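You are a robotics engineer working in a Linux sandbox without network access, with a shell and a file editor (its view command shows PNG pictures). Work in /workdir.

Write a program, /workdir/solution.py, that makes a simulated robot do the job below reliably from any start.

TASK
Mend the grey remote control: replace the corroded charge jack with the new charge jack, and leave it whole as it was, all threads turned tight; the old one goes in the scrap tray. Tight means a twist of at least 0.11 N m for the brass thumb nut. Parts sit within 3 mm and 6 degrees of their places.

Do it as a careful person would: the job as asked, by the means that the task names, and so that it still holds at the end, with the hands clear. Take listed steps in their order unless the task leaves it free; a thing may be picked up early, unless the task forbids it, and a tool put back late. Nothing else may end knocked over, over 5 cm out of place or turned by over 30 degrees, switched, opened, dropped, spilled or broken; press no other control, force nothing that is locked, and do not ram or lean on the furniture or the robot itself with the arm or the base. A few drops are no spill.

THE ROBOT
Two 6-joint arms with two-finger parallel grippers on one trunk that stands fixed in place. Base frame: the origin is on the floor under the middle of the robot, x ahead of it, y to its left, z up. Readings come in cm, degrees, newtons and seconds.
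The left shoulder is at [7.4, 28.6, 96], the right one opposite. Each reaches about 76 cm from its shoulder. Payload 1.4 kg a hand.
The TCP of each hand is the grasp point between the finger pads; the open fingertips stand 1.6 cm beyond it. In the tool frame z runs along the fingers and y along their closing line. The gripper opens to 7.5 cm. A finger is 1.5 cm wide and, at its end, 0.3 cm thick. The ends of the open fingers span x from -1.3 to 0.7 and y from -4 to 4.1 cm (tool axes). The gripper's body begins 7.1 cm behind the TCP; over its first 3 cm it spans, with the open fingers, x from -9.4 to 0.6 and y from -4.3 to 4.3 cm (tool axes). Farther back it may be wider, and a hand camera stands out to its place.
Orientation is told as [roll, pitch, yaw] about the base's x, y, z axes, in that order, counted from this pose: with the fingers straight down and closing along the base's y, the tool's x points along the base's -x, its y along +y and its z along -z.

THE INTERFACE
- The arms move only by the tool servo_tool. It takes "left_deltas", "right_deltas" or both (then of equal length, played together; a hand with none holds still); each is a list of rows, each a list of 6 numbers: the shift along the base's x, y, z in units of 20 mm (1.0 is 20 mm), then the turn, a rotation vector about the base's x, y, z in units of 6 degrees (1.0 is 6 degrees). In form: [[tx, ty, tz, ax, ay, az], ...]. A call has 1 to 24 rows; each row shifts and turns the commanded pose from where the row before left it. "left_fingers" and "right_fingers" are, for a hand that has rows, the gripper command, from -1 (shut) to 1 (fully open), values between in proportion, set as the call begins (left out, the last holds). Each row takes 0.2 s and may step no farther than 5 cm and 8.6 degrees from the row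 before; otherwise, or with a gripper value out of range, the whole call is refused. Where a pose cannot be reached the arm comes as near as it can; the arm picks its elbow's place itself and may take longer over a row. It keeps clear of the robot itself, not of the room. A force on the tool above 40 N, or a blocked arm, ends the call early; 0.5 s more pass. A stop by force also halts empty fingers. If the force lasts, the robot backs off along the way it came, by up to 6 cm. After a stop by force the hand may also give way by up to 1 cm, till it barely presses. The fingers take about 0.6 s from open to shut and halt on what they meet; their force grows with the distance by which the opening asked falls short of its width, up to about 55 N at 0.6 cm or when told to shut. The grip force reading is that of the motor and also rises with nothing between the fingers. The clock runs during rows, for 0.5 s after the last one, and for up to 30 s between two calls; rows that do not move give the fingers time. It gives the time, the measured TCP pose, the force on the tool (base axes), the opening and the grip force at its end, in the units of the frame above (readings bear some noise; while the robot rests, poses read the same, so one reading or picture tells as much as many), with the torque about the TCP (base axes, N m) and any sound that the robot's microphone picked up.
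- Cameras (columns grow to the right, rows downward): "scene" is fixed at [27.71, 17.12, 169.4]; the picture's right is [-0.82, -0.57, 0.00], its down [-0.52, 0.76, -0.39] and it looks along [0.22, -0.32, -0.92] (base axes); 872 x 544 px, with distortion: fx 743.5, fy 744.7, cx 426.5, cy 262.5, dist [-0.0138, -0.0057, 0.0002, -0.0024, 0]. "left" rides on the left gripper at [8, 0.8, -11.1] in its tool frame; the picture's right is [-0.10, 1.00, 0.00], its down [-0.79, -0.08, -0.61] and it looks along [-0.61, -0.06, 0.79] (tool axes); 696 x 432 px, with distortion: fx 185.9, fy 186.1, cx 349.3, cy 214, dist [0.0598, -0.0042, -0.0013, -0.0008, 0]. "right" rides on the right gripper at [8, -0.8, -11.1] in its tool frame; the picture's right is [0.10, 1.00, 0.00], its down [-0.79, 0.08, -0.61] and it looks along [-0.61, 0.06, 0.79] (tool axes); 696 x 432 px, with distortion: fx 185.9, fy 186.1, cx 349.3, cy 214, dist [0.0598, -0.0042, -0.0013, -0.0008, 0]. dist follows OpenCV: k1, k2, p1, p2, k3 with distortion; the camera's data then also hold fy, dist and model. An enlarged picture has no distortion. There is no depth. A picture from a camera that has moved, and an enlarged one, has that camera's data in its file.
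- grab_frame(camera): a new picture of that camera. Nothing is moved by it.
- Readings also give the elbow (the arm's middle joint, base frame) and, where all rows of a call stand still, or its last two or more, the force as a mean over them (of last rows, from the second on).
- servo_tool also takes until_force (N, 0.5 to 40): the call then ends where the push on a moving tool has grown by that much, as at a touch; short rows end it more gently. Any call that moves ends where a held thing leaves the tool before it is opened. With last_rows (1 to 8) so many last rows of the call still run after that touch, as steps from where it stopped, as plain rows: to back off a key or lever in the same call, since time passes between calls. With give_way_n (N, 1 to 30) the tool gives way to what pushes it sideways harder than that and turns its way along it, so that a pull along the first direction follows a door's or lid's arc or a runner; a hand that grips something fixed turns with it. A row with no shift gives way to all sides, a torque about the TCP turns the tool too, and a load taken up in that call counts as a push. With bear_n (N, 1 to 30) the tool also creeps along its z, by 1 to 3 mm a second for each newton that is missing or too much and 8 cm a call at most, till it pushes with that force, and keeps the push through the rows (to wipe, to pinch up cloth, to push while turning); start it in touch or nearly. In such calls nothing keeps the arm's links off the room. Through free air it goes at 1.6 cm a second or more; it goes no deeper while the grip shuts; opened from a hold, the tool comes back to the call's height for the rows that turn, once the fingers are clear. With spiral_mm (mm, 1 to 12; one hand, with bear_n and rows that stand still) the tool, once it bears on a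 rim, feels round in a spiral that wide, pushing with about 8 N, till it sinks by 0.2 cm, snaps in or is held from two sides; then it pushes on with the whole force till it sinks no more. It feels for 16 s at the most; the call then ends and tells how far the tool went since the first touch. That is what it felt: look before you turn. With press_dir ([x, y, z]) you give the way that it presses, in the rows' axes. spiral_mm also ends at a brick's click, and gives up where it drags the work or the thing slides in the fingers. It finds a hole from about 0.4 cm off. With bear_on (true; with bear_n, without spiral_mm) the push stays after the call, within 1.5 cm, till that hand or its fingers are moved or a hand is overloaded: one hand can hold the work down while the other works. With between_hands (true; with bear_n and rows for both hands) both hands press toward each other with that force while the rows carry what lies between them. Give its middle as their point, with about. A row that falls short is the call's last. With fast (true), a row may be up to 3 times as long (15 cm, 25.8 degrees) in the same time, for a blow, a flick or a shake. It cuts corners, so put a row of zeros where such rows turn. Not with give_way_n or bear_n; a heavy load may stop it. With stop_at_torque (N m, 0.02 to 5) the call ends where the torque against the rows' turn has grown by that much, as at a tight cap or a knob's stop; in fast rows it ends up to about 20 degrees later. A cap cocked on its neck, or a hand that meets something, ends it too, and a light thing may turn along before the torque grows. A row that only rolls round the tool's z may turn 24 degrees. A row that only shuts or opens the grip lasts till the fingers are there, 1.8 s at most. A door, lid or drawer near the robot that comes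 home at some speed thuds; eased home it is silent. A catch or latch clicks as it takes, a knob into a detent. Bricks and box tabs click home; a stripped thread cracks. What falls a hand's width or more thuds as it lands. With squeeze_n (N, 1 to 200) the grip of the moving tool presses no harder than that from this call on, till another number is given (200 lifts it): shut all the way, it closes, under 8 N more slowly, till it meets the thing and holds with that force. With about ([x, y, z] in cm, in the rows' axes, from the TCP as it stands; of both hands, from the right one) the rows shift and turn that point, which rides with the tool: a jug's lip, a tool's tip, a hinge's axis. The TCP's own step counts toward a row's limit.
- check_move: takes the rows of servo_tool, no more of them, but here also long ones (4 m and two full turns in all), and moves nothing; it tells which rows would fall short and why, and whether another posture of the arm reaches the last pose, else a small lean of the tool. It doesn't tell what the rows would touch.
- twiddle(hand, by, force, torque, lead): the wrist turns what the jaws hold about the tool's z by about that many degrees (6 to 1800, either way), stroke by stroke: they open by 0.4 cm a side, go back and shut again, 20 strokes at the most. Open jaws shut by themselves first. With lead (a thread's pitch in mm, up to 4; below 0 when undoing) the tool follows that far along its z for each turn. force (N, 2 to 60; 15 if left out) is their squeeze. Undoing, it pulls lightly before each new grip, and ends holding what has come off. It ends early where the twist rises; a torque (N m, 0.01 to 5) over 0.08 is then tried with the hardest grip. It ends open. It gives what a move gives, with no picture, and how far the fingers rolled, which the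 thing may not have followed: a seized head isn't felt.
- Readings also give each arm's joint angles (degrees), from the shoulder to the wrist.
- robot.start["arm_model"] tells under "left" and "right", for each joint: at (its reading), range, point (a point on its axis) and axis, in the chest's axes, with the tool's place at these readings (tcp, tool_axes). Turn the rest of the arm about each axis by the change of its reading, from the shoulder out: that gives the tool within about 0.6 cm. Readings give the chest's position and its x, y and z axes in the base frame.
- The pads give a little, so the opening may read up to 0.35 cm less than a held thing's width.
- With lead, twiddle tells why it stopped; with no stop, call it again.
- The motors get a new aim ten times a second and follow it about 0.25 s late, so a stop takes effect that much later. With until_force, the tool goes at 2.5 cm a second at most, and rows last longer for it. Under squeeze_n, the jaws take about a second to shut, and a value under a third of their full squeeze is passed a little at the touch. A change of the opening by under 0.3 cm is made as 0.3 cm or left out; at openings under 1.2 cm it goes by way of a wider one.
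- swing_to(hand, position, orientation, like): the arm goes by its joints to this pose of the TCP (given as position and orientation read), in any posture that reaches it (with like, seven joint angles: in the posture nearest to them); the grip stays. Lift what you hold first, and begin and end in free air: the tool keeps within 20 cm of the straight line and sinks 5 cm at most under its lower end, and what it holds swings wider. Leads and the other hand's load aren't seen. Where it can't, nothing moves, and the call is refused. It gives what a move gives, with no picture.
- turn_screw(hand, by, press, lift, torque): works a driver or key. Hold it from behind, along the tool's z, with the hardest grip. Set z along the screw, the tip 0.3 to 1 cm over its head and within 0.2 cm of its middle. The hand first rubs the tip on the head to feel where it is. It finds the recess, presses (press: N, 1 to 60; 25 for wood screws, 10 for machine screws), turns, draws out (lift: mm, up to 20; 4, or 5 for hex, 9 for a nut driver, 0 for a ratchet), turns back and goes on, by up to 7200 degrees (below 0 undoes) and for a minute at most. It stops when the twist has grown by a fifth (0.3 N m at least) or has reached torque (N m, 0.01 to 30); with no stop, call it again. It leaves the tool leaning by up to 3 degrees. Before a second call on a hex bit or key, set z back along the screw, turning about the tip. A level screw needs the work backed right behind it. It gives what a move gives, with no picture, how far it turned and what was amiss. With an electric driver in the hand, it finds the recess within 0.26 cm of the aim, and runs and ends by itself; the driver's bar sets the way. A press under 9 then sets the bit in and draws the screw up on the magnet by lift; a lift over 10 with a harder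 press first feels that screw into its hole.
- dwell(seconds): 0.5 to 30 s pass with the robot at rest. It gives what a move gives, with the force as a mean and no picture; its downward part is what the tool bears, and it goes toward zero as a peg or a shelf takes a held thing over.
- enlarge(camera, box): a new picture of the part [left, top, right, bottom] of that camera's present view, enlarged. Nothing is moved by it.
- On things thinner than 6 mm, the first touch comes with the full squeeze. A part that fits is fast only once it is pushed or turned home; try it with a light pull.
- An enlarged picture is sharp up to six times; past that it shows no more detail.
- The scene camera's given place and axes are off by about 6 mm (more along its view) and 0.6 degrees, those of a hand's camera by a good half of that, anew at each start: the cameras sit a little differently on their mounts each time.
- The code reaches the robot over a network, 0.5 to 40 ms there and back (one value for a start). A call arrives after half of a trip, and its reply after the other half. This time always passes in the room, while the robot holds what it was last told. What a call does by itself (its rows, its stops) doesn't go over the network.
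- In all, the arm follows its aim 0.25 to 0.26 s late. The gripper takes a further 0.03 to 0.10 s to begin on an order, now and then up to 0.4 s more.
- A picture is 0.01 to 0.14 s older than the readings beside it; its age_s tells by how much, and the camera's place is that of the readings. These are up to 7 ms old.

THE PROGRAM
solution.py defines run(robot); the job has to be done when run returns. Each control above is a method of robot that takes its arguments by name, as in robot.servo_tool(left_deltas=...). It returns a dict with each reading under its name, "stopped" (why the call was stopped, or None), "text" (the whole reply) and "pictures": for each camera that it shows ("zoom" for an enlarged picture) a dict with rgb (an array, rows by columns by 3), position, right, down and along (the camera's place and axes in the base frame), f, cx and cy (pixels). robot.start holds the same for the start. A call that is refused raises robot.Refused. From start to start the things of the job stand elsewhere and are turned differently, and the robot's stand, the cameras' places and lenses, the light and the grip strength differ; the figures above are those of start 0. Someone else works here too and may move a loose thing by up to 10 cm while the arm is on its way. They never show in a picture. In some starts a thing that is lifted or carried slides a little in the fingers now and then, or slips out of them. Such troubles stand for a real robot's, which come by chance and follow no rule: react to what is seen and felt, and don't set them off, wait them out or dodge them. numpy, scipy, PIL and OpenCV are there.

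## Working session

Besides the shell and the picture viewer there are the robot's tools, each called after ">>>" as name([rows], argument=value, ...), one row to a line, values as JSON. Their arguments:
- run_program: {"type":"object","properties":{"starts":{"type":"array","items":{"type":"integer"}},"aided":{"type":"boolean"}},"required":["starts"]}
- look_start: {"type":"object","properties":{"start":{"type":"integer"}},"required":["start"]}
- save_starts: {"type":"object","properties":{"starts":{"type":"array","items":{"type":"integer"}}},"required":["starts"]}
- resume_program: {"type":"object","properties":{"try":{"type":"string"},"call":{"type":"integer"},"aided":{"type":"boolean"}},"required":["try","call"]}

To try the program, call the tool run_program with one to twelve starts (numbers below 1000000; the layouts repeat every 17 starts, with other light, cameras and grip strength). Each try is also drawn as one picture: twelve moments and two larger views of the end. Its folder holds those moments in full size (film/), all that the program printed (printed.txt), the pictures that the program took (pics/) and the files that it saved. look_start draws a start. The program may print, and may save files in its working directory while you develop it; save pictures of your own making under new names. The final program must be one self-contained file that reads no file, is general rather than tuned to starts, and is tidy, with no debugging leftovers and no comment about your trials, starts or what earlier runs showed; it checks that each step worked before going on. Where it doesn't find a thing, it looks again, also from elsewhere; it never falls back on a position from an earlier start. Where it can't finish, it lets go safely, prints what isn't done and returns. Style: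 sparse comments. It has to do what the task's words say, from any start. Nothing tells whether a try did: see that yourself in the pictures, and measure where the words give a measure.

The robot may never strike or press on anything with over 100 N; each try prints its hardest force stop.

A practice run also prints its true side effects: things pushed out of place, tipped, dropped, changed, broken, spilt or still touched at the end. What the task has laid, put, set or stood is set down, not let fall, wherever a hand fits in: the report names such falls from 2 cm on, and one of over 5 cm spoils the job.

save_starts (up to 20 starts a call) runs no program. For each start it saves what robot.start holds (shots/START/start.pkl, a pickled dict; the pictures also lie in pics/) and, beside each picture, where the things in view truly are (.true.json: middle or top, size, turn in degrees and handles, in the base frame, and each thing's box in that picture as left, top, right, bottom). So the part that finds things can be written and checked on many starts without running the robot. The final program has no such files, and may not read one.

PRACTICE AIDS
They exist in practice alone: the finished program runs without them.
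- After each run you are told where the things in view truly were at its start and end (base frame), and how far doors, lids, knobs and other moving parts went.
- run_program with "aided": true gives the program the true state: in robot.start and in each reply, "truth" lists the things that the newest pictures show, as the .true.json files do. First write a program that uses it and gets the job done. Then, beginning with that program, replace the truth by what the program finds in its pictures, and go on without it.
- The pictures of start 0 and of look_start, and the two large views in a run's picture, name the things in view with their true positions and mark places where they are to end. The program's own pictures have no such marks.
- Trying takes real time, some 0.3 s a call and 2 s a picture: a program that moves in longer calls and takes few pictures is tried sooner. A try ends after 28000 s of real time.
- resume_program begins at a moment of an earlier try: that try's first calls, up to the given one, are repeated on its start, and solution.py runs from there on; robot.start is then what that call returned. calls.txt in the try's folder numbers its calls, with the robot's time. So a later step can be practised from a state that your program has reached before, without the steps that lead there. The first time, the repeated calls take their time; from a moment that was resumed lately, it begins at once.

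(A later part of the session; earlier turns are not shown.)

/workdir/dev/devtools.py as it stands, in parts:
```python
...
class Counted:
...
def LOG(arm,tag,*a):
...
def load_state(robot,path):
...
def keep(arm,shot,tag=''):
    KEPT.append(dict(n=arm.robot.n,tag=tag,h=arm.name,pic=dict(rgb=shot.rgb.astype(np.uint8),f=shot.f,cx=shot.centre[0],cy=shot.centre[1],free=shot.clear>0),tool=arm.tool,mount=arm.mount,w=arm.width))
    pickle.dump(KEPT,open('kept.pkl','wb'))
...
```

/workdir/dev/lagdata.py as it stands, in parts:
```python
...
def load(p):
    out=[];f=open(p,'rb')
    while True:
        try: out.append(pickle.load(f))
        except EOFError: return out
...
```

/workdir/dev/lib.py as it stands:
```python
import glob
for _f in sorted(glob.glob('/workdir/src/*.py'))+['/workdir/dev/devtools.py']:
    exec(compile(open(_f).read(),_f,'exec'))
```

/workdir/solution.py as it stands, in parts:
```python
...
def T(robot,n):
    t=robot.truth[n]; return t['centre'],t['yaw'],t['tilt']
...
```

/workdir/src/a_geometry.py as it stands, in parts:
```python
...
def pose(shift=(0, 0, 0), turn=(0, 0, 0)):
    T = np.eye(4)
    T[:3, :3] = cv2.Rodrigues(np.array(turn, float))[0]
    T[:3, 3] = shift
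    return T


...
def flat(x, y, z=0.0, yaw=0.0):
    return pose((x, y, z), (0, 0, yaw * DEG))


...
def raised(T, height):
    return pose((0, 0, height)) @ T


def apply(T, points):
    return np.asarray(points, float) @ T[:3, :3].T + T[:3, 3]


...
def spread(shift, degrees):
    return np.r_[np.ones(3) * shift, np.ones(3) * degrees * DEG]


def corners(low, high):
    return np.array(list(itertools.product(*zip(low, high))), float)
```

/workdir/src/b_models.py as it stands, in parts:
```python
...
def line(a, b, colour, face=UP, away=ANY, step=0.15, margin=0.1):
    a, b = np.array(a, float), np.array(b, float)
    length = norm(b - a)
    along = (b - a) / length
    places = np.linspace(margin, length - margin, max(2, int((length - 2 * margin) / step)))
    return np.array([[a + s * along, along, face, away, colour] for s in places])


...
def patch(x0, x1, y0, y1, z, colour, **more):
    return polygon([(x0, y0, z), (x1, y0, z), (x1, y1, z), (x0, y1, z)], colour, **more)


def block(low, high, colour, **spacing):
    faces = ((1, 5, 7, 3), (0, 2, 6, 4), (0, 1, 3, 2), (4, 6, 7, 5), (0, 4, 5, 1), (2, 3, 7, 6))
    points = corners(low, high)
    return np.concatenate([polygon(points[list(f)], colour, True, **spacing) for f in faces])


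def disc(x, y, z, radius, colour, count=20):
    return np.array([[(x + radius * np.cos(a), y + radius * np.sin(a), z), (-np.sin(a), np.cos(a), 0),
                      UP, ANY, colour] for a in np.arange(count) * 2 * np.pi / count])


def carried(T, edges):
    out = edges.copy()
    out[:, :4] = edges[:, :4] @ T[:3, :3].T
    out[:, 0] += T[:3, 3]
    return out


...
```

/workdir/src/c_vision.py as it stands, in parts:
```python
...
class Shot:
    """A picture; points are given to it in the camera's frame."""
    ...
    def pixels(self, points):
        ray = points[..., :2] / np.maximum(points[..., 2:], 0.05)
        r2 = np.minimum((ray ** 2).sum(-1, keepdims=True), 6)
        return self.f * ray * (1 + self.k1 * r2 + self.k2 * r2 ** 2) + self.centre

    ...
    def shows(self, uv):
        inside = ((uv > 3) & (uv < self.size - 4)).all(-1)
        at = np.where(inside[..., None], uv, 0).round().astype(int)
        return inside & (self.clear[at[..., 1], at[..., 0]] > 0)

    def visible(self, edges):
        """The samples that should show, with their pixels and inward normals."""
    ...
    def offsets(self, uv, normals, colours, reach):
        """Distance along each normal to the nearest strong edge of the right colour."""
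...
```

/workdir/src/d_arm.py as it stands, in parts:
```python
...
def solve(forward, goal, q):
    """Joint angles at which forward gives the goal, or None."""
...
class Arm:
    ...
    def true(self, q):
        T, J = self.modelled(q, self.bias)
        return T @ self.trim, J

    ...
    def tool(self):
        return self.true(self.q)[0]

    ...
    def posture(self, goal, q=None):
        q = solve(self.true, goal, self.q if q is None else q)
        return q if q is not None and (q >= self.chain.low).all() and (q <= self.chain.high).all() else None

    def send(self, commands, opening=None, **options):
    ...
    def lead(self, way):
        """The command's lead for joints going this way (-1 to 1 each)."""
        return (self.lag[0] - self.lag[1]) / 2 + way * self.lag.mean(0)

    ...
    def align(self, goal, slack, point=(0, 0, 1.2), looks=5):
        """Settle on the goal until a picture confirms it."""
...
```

View /tmp/k.png

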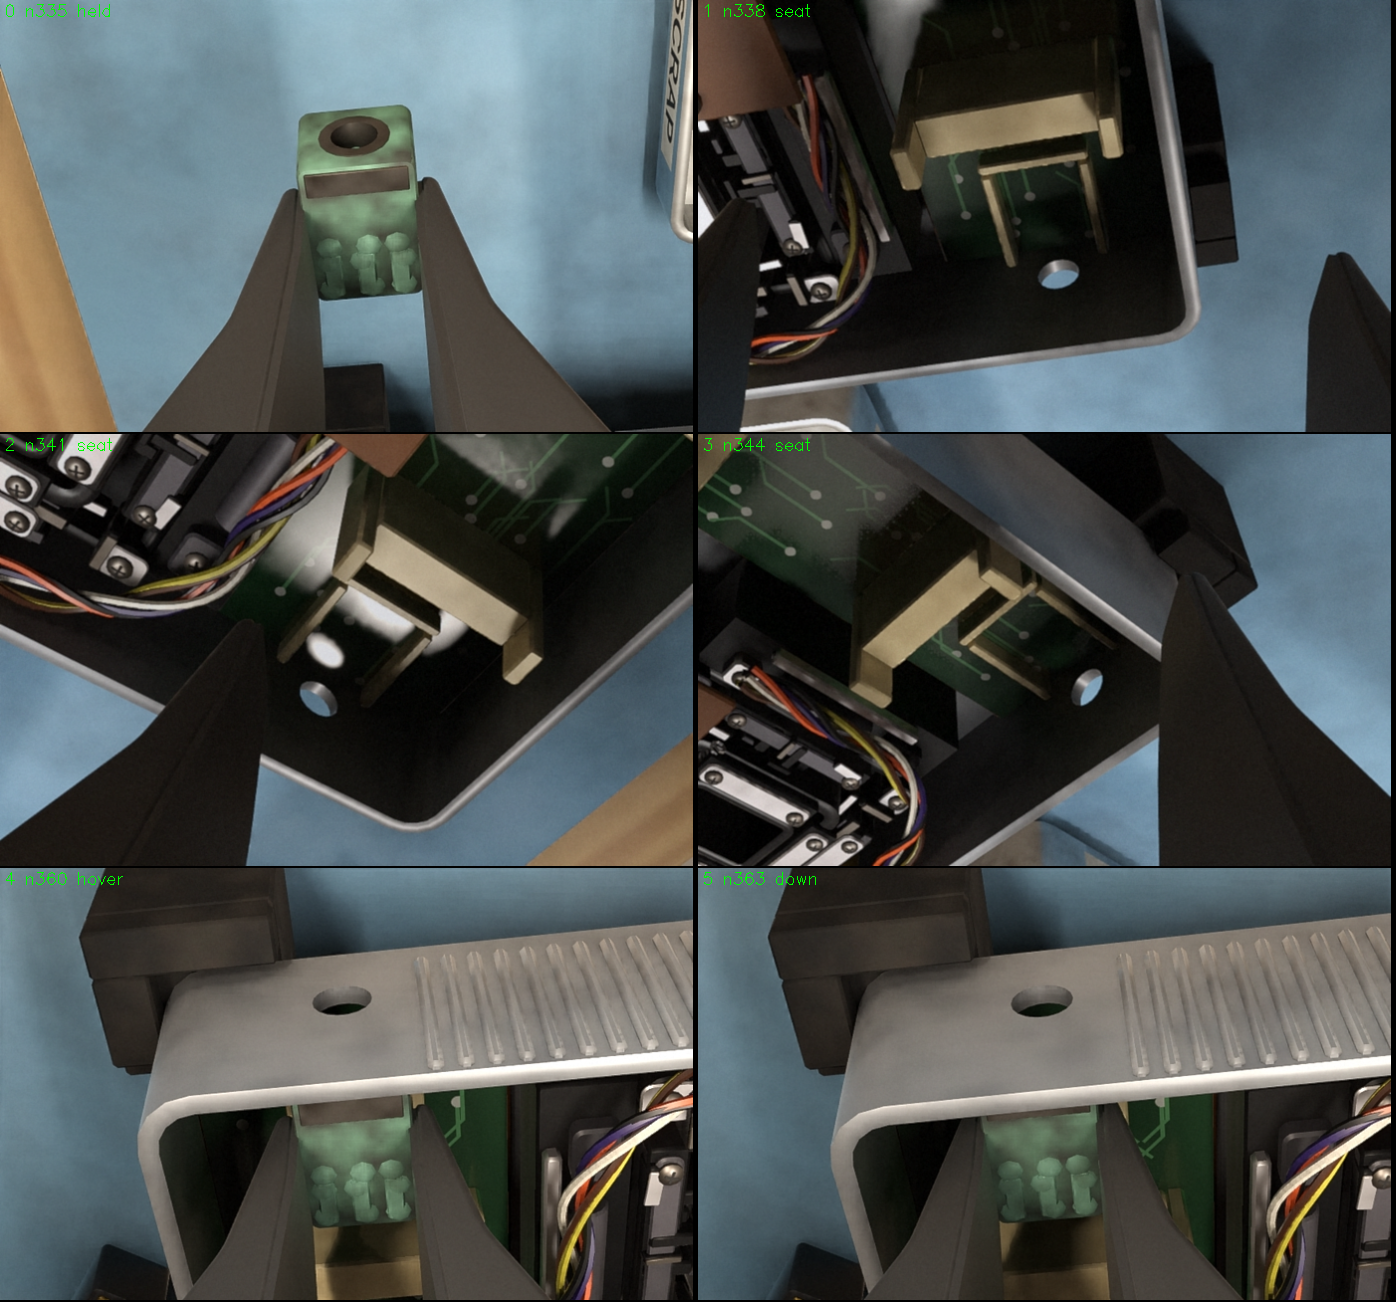

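```bash
cd /workdir && cat > dev/mfit.py <<'E'
# offline: fit model parameters to kept views
import glob,pickle,sys
for _f in sorted(glob.glob('/workdir/src/[abc]_*.py')): exec(compile(open(_f).read(),_f,'exec'))
np.set_printoptions(precision=3,suppress=True,linewidth=200)
def views(run,idx=None):
    K=pickle.load(open(glob.glob(f'/workdir/runs/{run}*/kept.pkl')[0],'rb')); out=[]
    for i in (range(len(K)) if idx is None else idx):
        k=K[i]; s=Shot(dict(k['pic'],position=(0,0,0),right=(1,0,0),down=(0,1,0),along=(0,0,1))); s.clear=k['pic']['free'].astype(np.uint8)
        s.view=inv(k['tool']@k['mount']); s.k=k; out.append(s)
    return out
def mfit(V,model,p,reaches=(8,6,4,3,2,2,2),damp=.3):
    p=dict(p); ks=list(p)
    for reach in reaches:
        E=model(**p); dE=[]
        for k in ks:
            e=model(**dict(p,**{k:p[k]+1e-6})); dE.append((e[:,0]-E[:,0])/1e-6 if len(e)==len(E) else E[:,0]*0)
        dE=np.array(dE); H=np.eye(len(ks))/damp**2; g=0; n=0; t=0
        for s in V:
            seen=carried(s.view,E); keep,uv,nr=s.visible(seen)
            if keep.sum()<2: continue
            off,ok=s.offsets(uv,nr,seen[keep,4],reach); P=seen[keep,0]
            pull=(np.c_[nr,-(nr*P[:,:2]).sum(1)/P[:,2]]*s.f/P[:,2:])@s.view[:3,:3]
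            J=np.einsum('nc,mnc->nm',pull,dE[:,keep]); w=ok/(1+(off/max(.8,reach/3))**2)**2
            H=H+J.T@(J*w[:,None]); g=g+J.T@(w*off); n+=(ok&(abs(off)<1.5)).sum(); t+=len(ok)
        for k,d in zip(ks,np.linalg.solve(H,g)): p[k]+=d
    print({k:round(float(v),3) for k,v in p.items()},n,t); return p
def overlay(s,E,view=None,gamma=.7,color=(0,255,0),im=None):
    if im is None: im=np.ascontiguousarray((255*(s.rgb/255)**gamma).astype(np.uint8)[...,::-1])
    for u in s.visible(carried(s.view if view is None else view,E))[1]: cv2.circle(im,(int(round(u[0])),int(round(u[1]))),1,color,-1)
    return im
def sheet(ims,cols=2,path='/tmp/k.png',sc=1):
    out=[]
    for im in ims:
        h,w=im.shape[:2]; k=min(696/w,432/h)*sc; im=cv2.resize(im,None,fx=k,fy=k,interpolation=cv2.INTER_AREA); c=np.zeros((int(432*sc)+2,int(696*sc)+2,3),np.uint8); c[:im.shape[0],:im.shape[1]]=im; out.append(c)
    while len(out)%cols: out.append(out[0]*0)
    cv2.imwrite(path,np.vstack([np.hstack(out[i:i+cols]) for i in range(0,len(out),cols)]))
def onplane(s,u,v,axis,val):
    C=inv(s.view); d=C[:3,:3]@np.r_[(np.array([u,v])-s.centre)/s.f,1]; return C[:3,3]+d*(val-C[axis,3])/d[axis]
E
cat > /tmp/a.py <<'E'
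import sys; sys.path.insert(0,'/workdir/dev')
from mfit import *
V=views('017',range(2,18))+views('023',[1,2,3])
c=lambda x,y0,y1,z: patch(-x,x,y0,y1,z,LIGHT)
def bar(y0,y1,z): return np.concatenate([line((-1.2,y0,z),(1.2,y0,z),LIGHT),line((1.2,y1,z),(-1.2,y1,z),LIGHT)])
p1=mfit(V,bar,dict(y0=9.0,y1=9.8,z=4.9),(12,8,6,4,3,2,2))
p2=mfit(V,bar,dict(y0=4.2,y1=5.0,z=4.9),(12,8,6,4,3,2,2))
def horn(x0,x1,z,dx): return np.concatenate([patch(a+dx,b+dx,q['y0'],q['y1'],z,LIGHT,step=.1,margin=.05) for q in (p1,p2) for a,b in ((x0,x1),(-x1,-x0))])
p3=mfit(V,horn,dict(x0=1.55,x1=1.8,z=5.7,dx=0),(8,6,4,3,2,2))
def stop(x,y0,y1,z): return patch(-x,x,y0,y1,z,LIGHT,step=.1,margin=.05)
p4=mfit(V,stop,dict(x=1.1,y0=2.7,y1=3.0,z=6),(14,10,8,6,4,3,2,2))
def rail(x0,x1,y0,y1,z,dx): return np.concatenate([patch(x0+dx,x1+dx,y1,13.3,z,LIGHT,step=.1,margin=.05),patch(-x1+dx,-x0+dx,y1,13.3,z,LIGHT,step=.1,margin=.05),patch(-x0,x0,y0,y1,z,LIGHT,step=.1,margin=.05)])
p5=mfit(V[-3:],rail,dict(x0=.83,x1=1.0,y0=10.85,y1=11.05,z=3.65,dx=0),(6,4,3,2,2))
E=np.concatenate([bar(**p1),bar(**p2),horn(**p3),stop(**p4),rail(**p5)])
S=np.concatenate([disc(0,0,8.3,.05,6),disc(0,0,6.3,.25,10),disc(0,-2,7.3,.05,6),disc(0,-2,6.3,.2,10),patch(-.9,.9,-2.8,2.3,6.3,LIGHT)])
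sheet([overlay(V[i],np.r_[E,S]) for i in (0,2,8,15,16,17)])
E
python /tmp/a.py
```

```text
{'y0': 8.985, 'y1': 9.752, 'z': 4.894} 395 476
{'y0': 4.198, 'y1': 4.974, 'z': 4.887} 248 251
{'x0': 1.515, 'x1': 1.778, 'z': 5.674, 'dx': -0.0} 622 796
{'x': 1.089, 'y0': 2.958, 'y1': 3.242, 'z': 5.971} 306 330
{'x0': 0.819, 'x1': 0.985, 'y0': 10.834, 'y1': 10.983, 'z': 3.749, 'dx': 0.005} 169 390Traceback (most recent call last):
  File "/tmp/a.py", line 15, in <module>
    S=np.concatenate([disc(0,0,8.3,.05,6),disc(0,0,6.3,.25,10),disc(0,-2,7.3,.05,6),disc(0,-2,6.3,.2,10),patch(-.9,.9,-2.8,2.3,6.3,LIGHT)])
                      ~~~~^^^^^^^^^^^^^^^
  File "/workdir/src/b_models.py", line 38, in disc
    return np.array([[(x + radius * np.cos(a), y + radius * np.sin(a), z), (-np.sin(a), np.cos(a), 0),
           ~~~~~~~~^^^^^^^^^^^^^^^^^^^^^^^^^^^^^^^^^^^^^^^^^^^^^^^^^^^^^^^^^^^^^^^^^^^^^^^^^^^^^^^^^^^
                      UP, ANY, colour] for a in np.arange(count) * 2 * np.pi / count])
                      ^^^^^^^^^^^^^^^^^^^^^^^^^^^^^^^^^^^^^^^^^^^^^^^^^^^^^^^^^^^^^^^^
ValueError: setting an array element with a sequence. The requested array has an inhomogeneous shape after 2 dimensions. The detected shape was (20, 5) + inhomogeneous part.
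```

View /tmp/k.png

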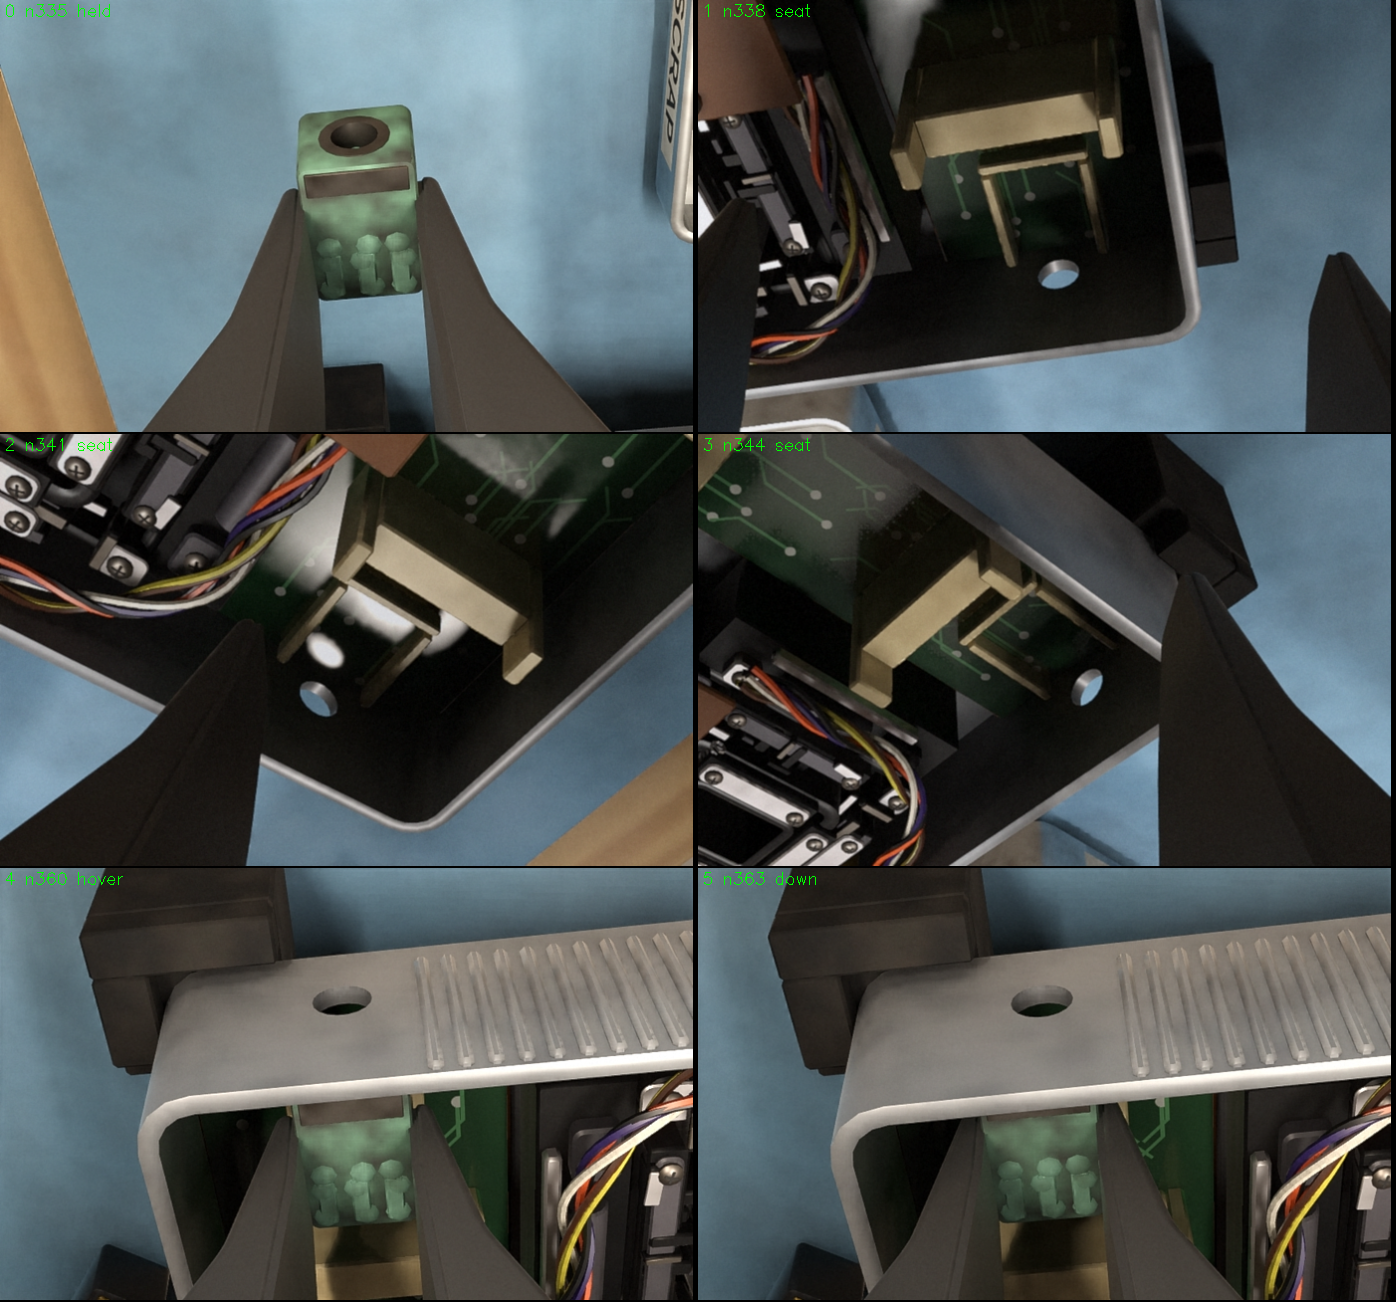

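```bash
cd /workdir && sed -i 's/S=np.concatenate(\[disc.*/S=np.concatenate([disc(0,0,8.3,.05,LIGHT,6),disc(0,0,6.3,.25,LIGHT,10),disc(0,-2,7.3,.05,LIGHT,6),disc(0,-2,6.3,.2,LIGHT,10),patch(-.9,.9,-2.8,2.3,6.3,LIGHT)])/' /tmp/a.py && python /tmp/a.py >/dev/null
```

```text
(no output)
```

View /tmp/k.png

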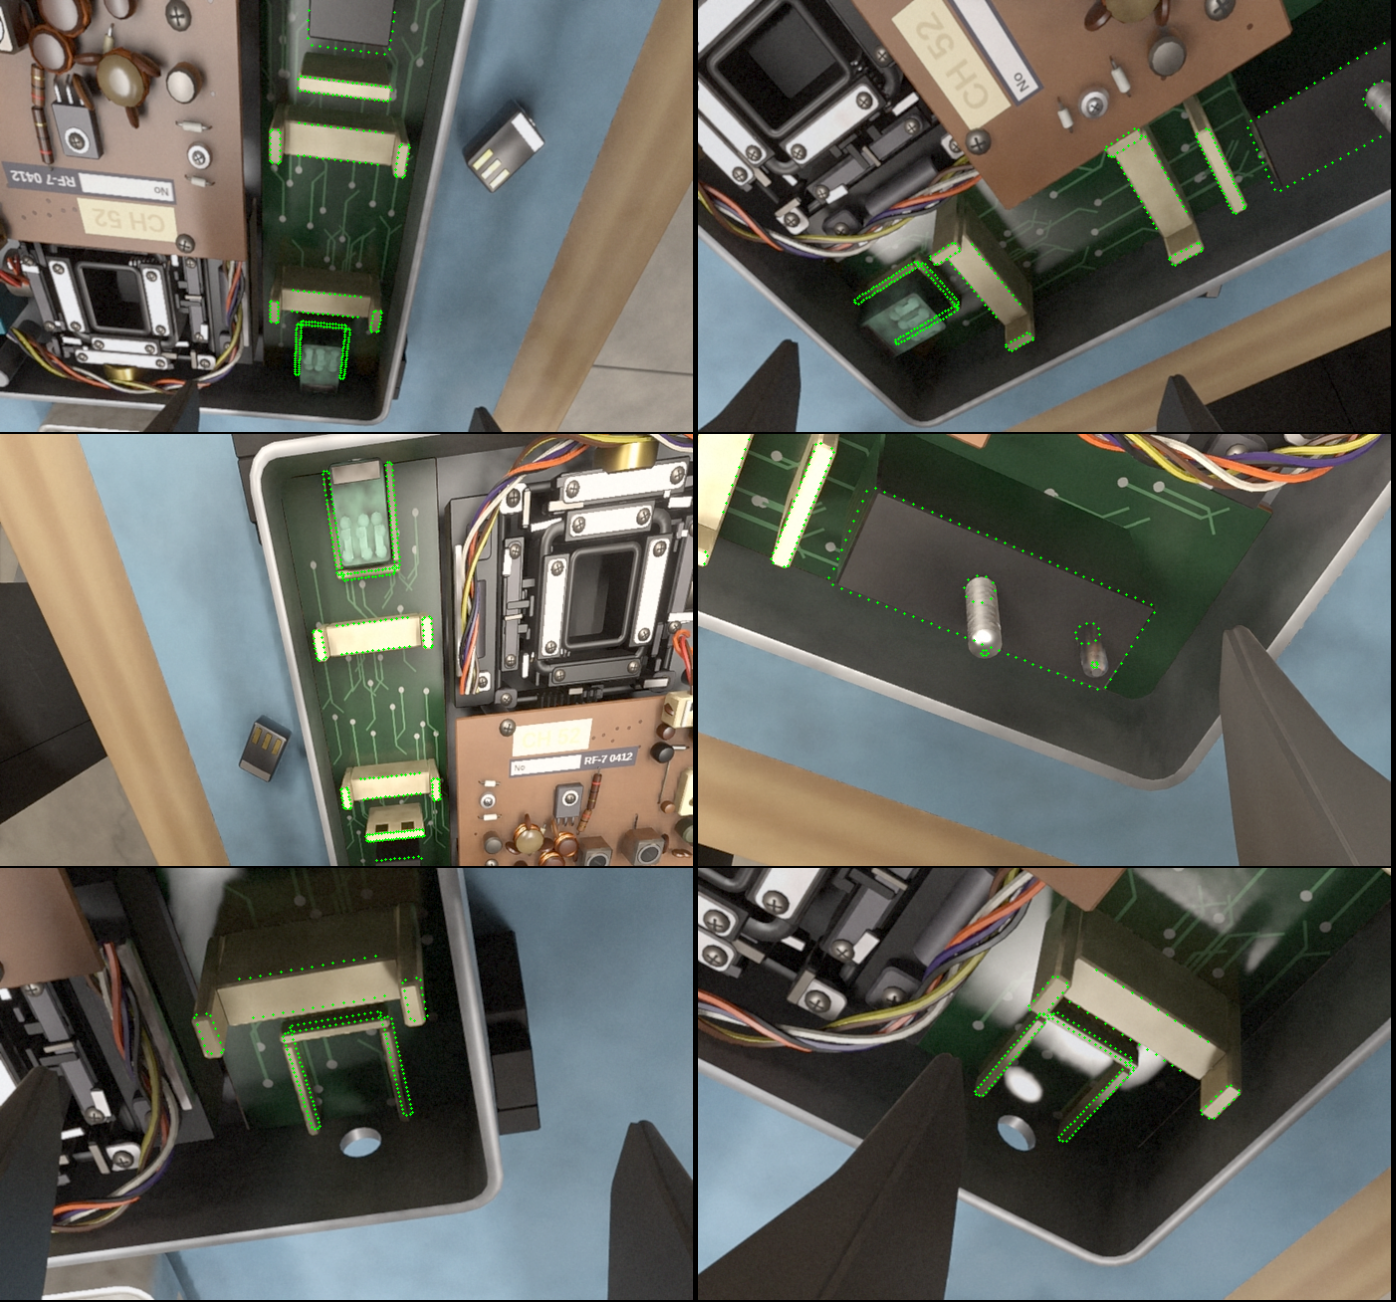

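```bash
cd /workdir
cat > solution.py <<'E'
import sys; sys.path.insert(0,'/workdir/dev')
from lib import *
def T(robot,n):
    t=robot.truth[n]; return t['centre'],t['yaw'],t['tilt']
def drive(a,points,point=(0,0,2)):
    q=a.q if not hasattr(a,'qa') or a.qa is None else a.qa; f0=getattr(a,'f',np.zeros(3)); C=[]
    for G,f,n in points:
        f=np.array(f,float); q1=a.posture(G,q); way=np.clip((q1-q)/(.15*DEG),-1,1)
        Tt,J=a.true(q1); J[:3]+=np.cross(J[3:].T,Tt[:3,:3]@point).T
        a.way=np.where(abs(way)==1,way,getattr(a,'way',0)*np.r_[0,1,1,0,0,0])
        for s in np.linspace(0,1,n+1)[1:]: C.append(q+(q1-q)*s+a.lead(a.way)+J[:3].T@(f0+(f-f0)*s)/a.STIFFNESS)
        q,f0=q1,f
    a.send(C+C[-1:]); a.qa,a.f=q,f0
    LOG(a,'drive',a.tool@a.held,f0,a.force,a.width,a.reply.get('heard'))
def run(robot):
    robot=Counted(robot,360)
    L,R,X=load_state(robot,'/workdir/runs/023_start2/state360.pkl')
    B='corroded charge jack'; S=pose((0,12.25,3.3)); L.held=inv(X['T0'])@S
    for ex,ey in ((0,0),(.2,-.1),(-.15,.1),(0.1,0)):
        at=lambda x,y,z,r:S@pose((x+ex,y+ey,z),(0,r*DEG,0))@inv(L.held)
        L.qa=None; L.f=np.zeros(3); L.way=0
        L.go(at(0,-.1,1.2,0),.3); L.go(at(.3,-.25,1,-7),.3); L.align(at(.3,-.25,1,-7),spread(np.array([.1,.1,.2]),1.5))
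        LOG(L,'start',L.tool@L.held)
        drive(L,[(at(.3,.1,.9,-7),(0,1,0),3),(at(.3,.1,.15,-7),(0,1,0),4)])
        for f in (1,2,3):
            drive(L,[(at(0,.1,.1-f*.1,-7),(-f,1,0),3)])
        drive(L,[(at(0,0,-.3,0),(-1,.5,-1),6)])
        L.fix(); print(T(robot,B),T(robot,'grey remote control')); LOG(L,'in',L.tool@L.held)
        if ex!=.1: drive(L,[(L.tool,(0,0,0),3)])
    G=L.tool; L.qa=None; L.way=0
    for g in range(4,24,2):
        drive(L,[(G,(0,0,-g),2)])
        if L.reply.get('heard'): break
    drive(L,[(G,(0,0,0),5)]); L.fix(); print(T(robot,B),T(robot,'grey remote control')); LOG(L,'in',L.tool@L.held)
    drive(L,[(raised(G,.6),(0,0,0),5)]); L.fix(); print(T(robot,B),T(robot,'grey remote control')); LOG(L,'in',L.tool@L.held)
    r=robot.servo_tool(right_deltas=[[2,0,0,0,0,0]]*20); print(r['text'],r.keys())
E
```

```text
(no output)
```

>>> resume_program(try="023_start2", call=360, aided=true)

```text
start 2: the program ran to its end; ended at 617 s after 67 calls; force stops 0; side effects: mend old jack is still touched; picture: runs/024_start2/film.png
truly, at the start (base frame, cm): yellow battery pack middle [36.9, 3.0, 81.5], turned -90.0 degrees; red pack clamp middle [36.9, -3.3, 82.4], turned -90.0 degrees; new charge jack middle [31.3, -0.1, 75.9], turned 54.0 degrees; brass thumb nut middle [36.9, -5.4, 83.2], turned -90.0 degrees; scrap tray top [47.0, 18.3, 75.6], turned -90.0 degrees; grey remote control middle [42.9, -1.2, 79.4], turned -90.0 degrees; scrap tray middle [47.0, 18.3, 76.1], turned -90.0 degrees; repair board middle [42.5, -3.2, 76.2], turned -90.0 degrees; orange t-shirt middle [60.8, -47.6, 77.7], its own corners (two of the hem, then the upper outer ends) [[62.8, -53.1, 74.3], [59.1, -47.7, 74.1], [62.5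, -38.3, 74.1], [65.7, -45.5, 74.1]], the middle of its top edge [62.5, -43.7, 79.3], 17% lying open; blue lead middle [57.6, -64.5, 74.3]
truly, at the end (base frame, cm): yellow battery pack middle [44.9, -23.0, 76.6], turned -90.0 degrees; red pack clamp middle [38.4, -22.1, 76.1], turned -90.0 degrees; new charge jack middle [31.3, -0.1, 75.9], turned 54.0 degrees; brass thumb nut middle [32.4, -22.4, 75.9], turned -113.0 degrees; corroded charge jack middle [36.9, 6.9, 79.3], turned -90.0 degrees; scrap tray top [47.0, 18.3, 75.6], turned -90.0 degrees; grey remote control middle [42.9, -1.2, 79.4], turned -90.0 degrees; repair board middle [42.5, -3.2, 76.2], turned -90.0 degrees; scrap tray middle [47.0, 18.3, 76.1], turned -90.0 degrees; orange t-shirt middle [60.8, -47.6, 77.7], its own corners (two of the hem, then the upper outer ends) [[62.8, -53.1, 74.3], [59.1, -47.7, 74.1], [62.5, -38.3, 74.1], [65.7, -45.5, 74.1]], the middle of its top edge [62.5, -43.7, 79.3], 17% lying open; repair leaflet middle [75.2, -3.9, 87.3], turned -106.0 degrees; red tape gun middle [62.3, 35.9, 76.9], turned 2.0 degrees; blue plug middle [67.9, -61.5, 74.6], turned -90.0 degrees; blue lead middle [57.6, -64.5, 74.3]
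truly, parts that move: brown carton right bottom flap turns from 90 (shut) to 0 (open) degrees: -0 at the start, -0 to -0 on the way, -0 at the end; brown carton back bottom flap turns from 90 (shut) to 0 (open) degrees: 0 at the start, 0 to 0 on the way, 0 at the end; brown carton right wall turns from 90 (shut) to 0 (open) degrees: 2 at the start, 2 to 2 on the way, 2 at the end; brown carton back wall turns from 90 (shut) to 0 (open) degrees: 178 at the start, 178 to 178 on the way, 178 at the end
([36.8, 6.9, 79.3], -90.0, 2) ([42.9, -1.2, 79.4], -90.0, 0)
([36.8, 6.9, 79.3], -90.0, 2) ([42.9, -1.2, 79.4], -90.0, 0)
([36.8, 7.0, 79.3], -90.0, 3) ([42.9, -1.1, 79.4], -90.0, 0)
([36.8, 7.0, 79.3], -90.0, 3) ([42.9, -1.1, 79.4], -90.0, 0)
([36.9, 6.9, 79.2], -90.0, 2) ([42.9, -1.1, 79.4], -90.0, 0)
([36.9, 6.9, 79.3], -90.0, 2) ([42.9, -1.1, 79.4], -90.0, 0)
clock: 616.9
left_position: [36.72, 7.17, 81.18]
left_orientation: [-0.8, -3.0, -89.2]
left_ft_force: [1.6, 0.7, -5.3]
left_wrist_torque: [-0.03, -0.02, 0.06]
left_grip_width: 1.41
left_grip_force: 28.0
left_joint angles: [40.4, 37.5, 0.0, 93.5, 47.6, 87.3, -48.8]
left_elbow: [19.8, 18.29, 116.91]
right_position: [52.93, -24.25, 91.78]
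right_orientation: [-1.6, -0.9, 72.0]
right_ft_force: [-3.1, 0.1, 0.3]
right_wrist_torque: [0.02, -0.08, -0.07]
right_grip_width: 7.51
right_grip_force: 0.0
right_joint angles: [11.6, 55.8, 0.0, 36.4, 86.0, 90.0, -60.3]
right_elbow: [29.3, -25.2, 110.79]
right hand out of reach, approached as far as the arm can: row 4 (row 4: joint 4 at its end (1 is at the shoulder); short by 4.1 cm and 0.0 degrees)
right joints allow a turn about the tool's z of: [0.0, -50.0]
chest position: [0.02, 0.01, 95.99]
chest axes: [[1.0, 0.0, -0.0001], [0.0, 1.0, 0.0], [0.0001, 0.0, 1.0]] dict_keys(['stopped', 'text', 'clock', 'left_position', 'left_orientation', 'left_ft_force', 'left_wrist_torque', 'left_grip_width', 'left_grip_force', 'left_joint angles', 'left_elbow', 'right_position', 'right_orientation', 'right_ft_force', 'right_wrist_torque', 'right_grip_width', 'right_grip_force', 'right_joint angles', 'right_elbow', 'right hand out of reach, approached as far as the arm can', "right joints allow a turn about the tool's z of", 'chest position', 'chest axes', 'truth', 'pictures'])
```

```bash
cd /workdir && cut -c1-250 runs/024_start2/log.txt | grep -v nudge
```

```text
362 l go [0.18 0.05 0.12 -0.14 -0.15 0.31]
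363 l go [0.19 0.01 0.10 -0.12 -0.48 0.18]
367 l fix [-0.04 0.01 -0.02 -0.12 0.03 -0.09] 0.73 175
367 l start [0.31 12.06 4.21 0.31 -7.10 -0.26]
368 l drive [0.10 12.45 3.55 0.52 -6.71 -0.41] [0.00 1.00 0.00] [0.00 -1.70 3.80] 1.41 None
369 l drive [-0.01 12.24 3.63 -0.20 -7.30 0.01] [-1.00 1.00 0.00] [4.80 -3.20 0.90] 1.41 None
370 l drive [-0.04 12.27 3.61 -0.20 -7.10 -0.11] [-2.00 1.00 0.00] [4.00 -2.90 0.30] 1.41 None
371 l drive [-0.15 12.30 3.59 -0.20 -7.00 -0.12] [-3.00 1.00 0.00] [3.70 -2.80 1.90] 1.41 None
372 l drive [-0.14 12.49 3.41 0.52 -0.13 -0.07] [-1.00 0.50 -1.00] [-3.00 1.90 3.80] 1.41 None
373 l fix [0.22 -0.05 0.17 0.48 -0.01 -0.20] 0.74 143
373 l in [-0.07 12.28 3.59 0.53 -0.62 -0.24]
374 l drive [0.04 12.23 3.74 0.63 -1.02 -0.31] [0.00 0.00 0.00] [2.30 -3.30 0.10] 1.41 None
375 l go [0.20 -0.03 0.19 -0.03 -0.27 0.22]
376 l go [0.21 0.03 0.04 -0.02 -0.21 0.15]
378 l fix [-0.21 0.05 -0.19 -0.43 -0.01 0.28] 0.74 168
380 l fix [-0.01 0.03 0.01 0.02 -0.06 0.02] 0.72 169
380 l start [0.44 11.98 4.11 -0.04 -6.85 -0.04]
381 l drive [0.26 12.40 3.54 0.27 -6.76 -0.18] [0.00 1.00 0.00] [-2.40 -0.80 6.40] 1.41 None
382 l drive [0.08 12.26 3.69 -0.04 -6.95 -0.03] [-1.00 1.00 0.00] [2.60 -2.20 0.70] 1.41 None
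383 l drive [-0.03 12.29 3.59 -0.24 -6.65 0.06] [-2.00 1.00 0.00] [4.40 -3.70 0.00] 1.41 None
384 l drive [-0.13 12.30 3.55 -0.24 -6.65 -0.04] [-3.00 1.00 0.00] [3.20 -1.70 1.30] 1.41 None
385 l drive [-0.11 12.43 3.34 0.80 0.41 -0.20] [-1.00 0.50 -1.00] [-3.00 2.70 2.80] 1.41 None
386 l fix [0.22 -0.01 0.14 0.54 -0.01 -0.03] 0.74 142
386 l in [-0.08 12.22 3.49 0.82 -0.13 -0.20]
387 l drive [-0.06 12.09 3.69 0.82 -0.53 -0.58] [0.00 0.00 0.00] [1.20 -0.10 -2.50] 1.41 None
388 l go [-0.05 0.21 -0.05 0.38 0.23 0.12]
389 l go [0.25 0.08 -0.03 0.13 -0.11 0.37]
392 l fix [-0.19 0.05 -0.11 -0.57 0.03 0.11] 0.71 171
394 l fix [-0.00 -0.00 -0.02 0.14 -0.08 0.04] 0.71 173
394 l start [0.15 12.17 4.25 0.10 -7.35 -0.07]
395 l drive [0.05 12.45 3.52 0.21 -7.06 -0.11] [0.00 1.00 0.00] [0.10 -0.40 2.60] 1.41 None
396 l drive [-0.10 12.25 3.61 -0.30 -7.45 -0.22] [-1.00 1.00 0.00] [4.50 -3.30 -0.50] 1.41 None
397 l drive [-0.13 12.29 3.59 -0.30 -7.35 -0.23] [-2.00 1.00 0.00] [4.20 -1.80 0.00] 1.41 None
398 l drive [-0.23 12.30 3.57 -0.20 -7.05 -0.27] [-3.00 1.00 0.00] [5.10 -2.50 1.80] 1.41 None
399 l drive [-0.21 12.47 3.37 0.66 -0.29 -0.13] [-1.00 0.50 -1.00] [-1.90 2.60 4.90] 1.41 None
400 l fix [0.19 -0.10 0.18 0.34 0.06 -0.33] 0.70 136
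400 l in [-0.10 12.29 3.57 0.61 -0.65 -0.44]
401 l drive [-0.07 12.11 3.77 0.52 -1.15 -0.70] [0.00 0.00 0.00] [0.70 0.90 -1.60] 1.41 None
402 l go [0.27 0.04 0.28 -0.00 -0.35 0.13]
403 l go [0.18 0.01 -0.06 0.02 -0.38 0.26]
405 l fix [-0.13 0.06 -0.18 -0.51 -0.07 0.10] 0.72 168
407 l fix [-0.01 0.01 -0.02 0.15 0.08 0.05] 0.75 178
407 l start [0.46 11.96 4.18 -0.25 -7.04 -0.05]
408 l drive [0.17 12.43 3.43 0.16 -6.65 -0.12] [0.00 1.00 0.00] [0.60 -0.80 5.10] 1.41 None
409 l drive [0.01 12.24 3.57 -0.35 -7.04 -0.14] [-1.00 1.00 0.00] [5.10 -4.10 -0.10] 1.41 None
410 l drive [-0.01 12.28 3.56 -0.55 -7.14 -0.11] [-2.00 1.00 0.00] [4.40 -3.20 1.00] 1.41 None
411 l drive [-0.15 12.32 3.53 -0.45 -6.84 -0.24] [-3.00 1.00 0.00] [3.30 -2.20 1.10] 1.41 None
412 l drive [-0.09 12.44 3.33 0.69 -0.17 -0.01] [-1.00 0.50 -1.00] [-2.70 2.30 4.20] 1.41 None
413 l fix [0.18 0.01 0.19 0.40 -0.02 -0.02] 0.73 139
413 l in [-0.09 12.27 3.53 0.71 -0.57 -0.01]
414 l drive [-0.05 12.11 3.58 0.51 -0.87 -0.09] [0.00 0.00 -4.00] [1.20 -1.20 3.70] 1.41 None
415 l drive [-0.07 12.09 3.57 0.51 -0.87 -0.19] [0.00 0.00 -6.00] [1.10 -0.60 4.80] 1.41 None
416 l drive [-0.10 12.08 3.52 0.51 -0.77 -0.20] [0.00 0.00 -8.00] [-0.30 -0.40 5.40] 1.41 None
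417 l drive [-0.08 12.12 3.50 0.51 -0.77 -0.10] [0.00 0.00 -10.00] [1.20 0.10 6.10] 1.41 None
418 l drive [-0.09 12.10 3.45 0.51 -0.77 -0.20] [0.00 0.00 -12.00] [0.50 0.40 8.10] 1.41 None
419 l drive [-0.08 12.14 3.40 0.51 -0.77 -0.10] [0.00 0.00 -14.00] [0.50 -0.40 10.50] 1.41 None
420 l drive [-0.14 12.08 3.38 0.51 -0.77 -0.20] [0.00 0.00 -16.00] [0.30 1.10 13.20] 1.41 None
421 l drive [-0.15 12.07 3.34 0.51 -0.77 -0.20] [0.00 0.00 -18.00] [0.50 -0.30 14.50] 1.41 None
422 l drive [-0.12 12.09 3.24 0.51 -0.77 -0.20] [0.00 0.00 -20.00] [0.30 0.30 20.70] 1.41 snap
423 l drive [-0.02 12.06 3.48 0.41 -1.17 -0.17] [0.00 0.00 0.00] [-0.70 -0.70 3.10] 1.41 None
424 l fix [-0.18 0.00 -0.12 -0.35 -0.27 0.21] 0.66 121
424 l in [-0.04 12.24 3.34 0.68 -0.81 0.02]
425 l drive [-0.14 12.23 3.51 0.78 -0.61 -0.09] [0.00 0.00 0.00] [1.00 0.30 -5.30] 1.41 None
426 l fix [-0.06 -0.08 -0.11 0.04 0.18 0.07] 0.73 132
426 l in [-0.06 12.28 3.40 0.60 -0.64 -0.02]
```

```bash
cd /workdir
cat > /tmp/a.py <<'E'
import sys; sys.path.insert(0,'/workdir/dev')
from mfit import *
V=views('017')+views('016')
def top(s,P,w,h,z,sc):
    G=np.array([[1/sc,0,-w],[0,-1/sc,h],[0,0,z],[0,0,1]]); K=np.array([[s.f,0,s.centre[0]],[0,s.f,s.centre[1]],[0,0,1]])
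    H=K@(s.view@P)[:3]@G
    im=cv2.warpPerspective(s.rgb,H,(int(2*w*sc),int(2*h*sc)),flags=cv2.INTER_CUBIC|cv2.WARP_INVERSE_MAP)
    im=np.ascontiguousarray((255*(im.clip(0,255)/255)**.7).astype(np.uint8)[...,::-1])
    for x in np.arange(-5,5,.5):
        for y in np.arange(-9,9,.5): cv2.circle(im,(int((x+w)*sc),int((h-y)*sc)),1+(x==0 and y==0),(0,255,0),-1)
    return im
P=flat(-5.58,5.33,0,54+90)
def model(x,y,a): return carried(flat(x,y,0,a*57.3),block((-.75,-1.1,0),(.75,1.1,1.4),(.5,0,-1),margin=.2))
W=[s for s in V if s.k['tag'] in('bay','clamp','clamp held','batt','batt held','clamp up') and s.shows(s.pixels(apply(s.view@P,corners((-1,-1,0),(1,1,1.4))))).all()]
p=mfit(W,model,dict(x=-5.58,y=5.33,a=144/57.3)); P=flat(p['x'],p['y'],0,p['a']*57.3)
print(len(W))
ims=[top(s,P,1.3,1.7,1.4,100) for s in W][:10]
cv2.imwrite('/tmp/k.png',np.vstack([np.hstack(ims[:4]),np.hstack(ims[-4:])]))
def marks(bx,b0,b1,c0,c1,cw,cs,z): return carried(P,np.concatenate([patch(-bx,bx,b0,b1,z,LIGHT,step=.08,margin=.05)]+[patch(k*cs-cw,k*cs+cw,c0,c1,z,(1,.3,-.5),step=.08,margin=.05) for k in (-1,0,1)]))
mfit(W,marks,dict(bx=.65,b0=.7,b1=1.05,c0=-1,c1=-.2,cw=.1,cs=.45,z=1.41),(4,3,2,2))
def body(w,l,h): return carried(P,block((-w,-l,0),(w,l,h),(.5,0,-1),margin=.2))
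mfit(W,body,dict(w=.75,l=1.1,h=1.4))
E
python /tmp/a.py
```

```text
{'x': -5.587, 'y': 5.336, 'a': 2.51} 253 550
11
{'bx': 0.654, 'b0': 0.636, 'b1': 0.982, 'c0': -0.991, 'c1': -0.294, 'cw': 0.11, 'cs': 0.457, 'z': 1.411} 708 990
{'w': 0.726, 'l': 1.088, 'h': 1.333} 284 528
```

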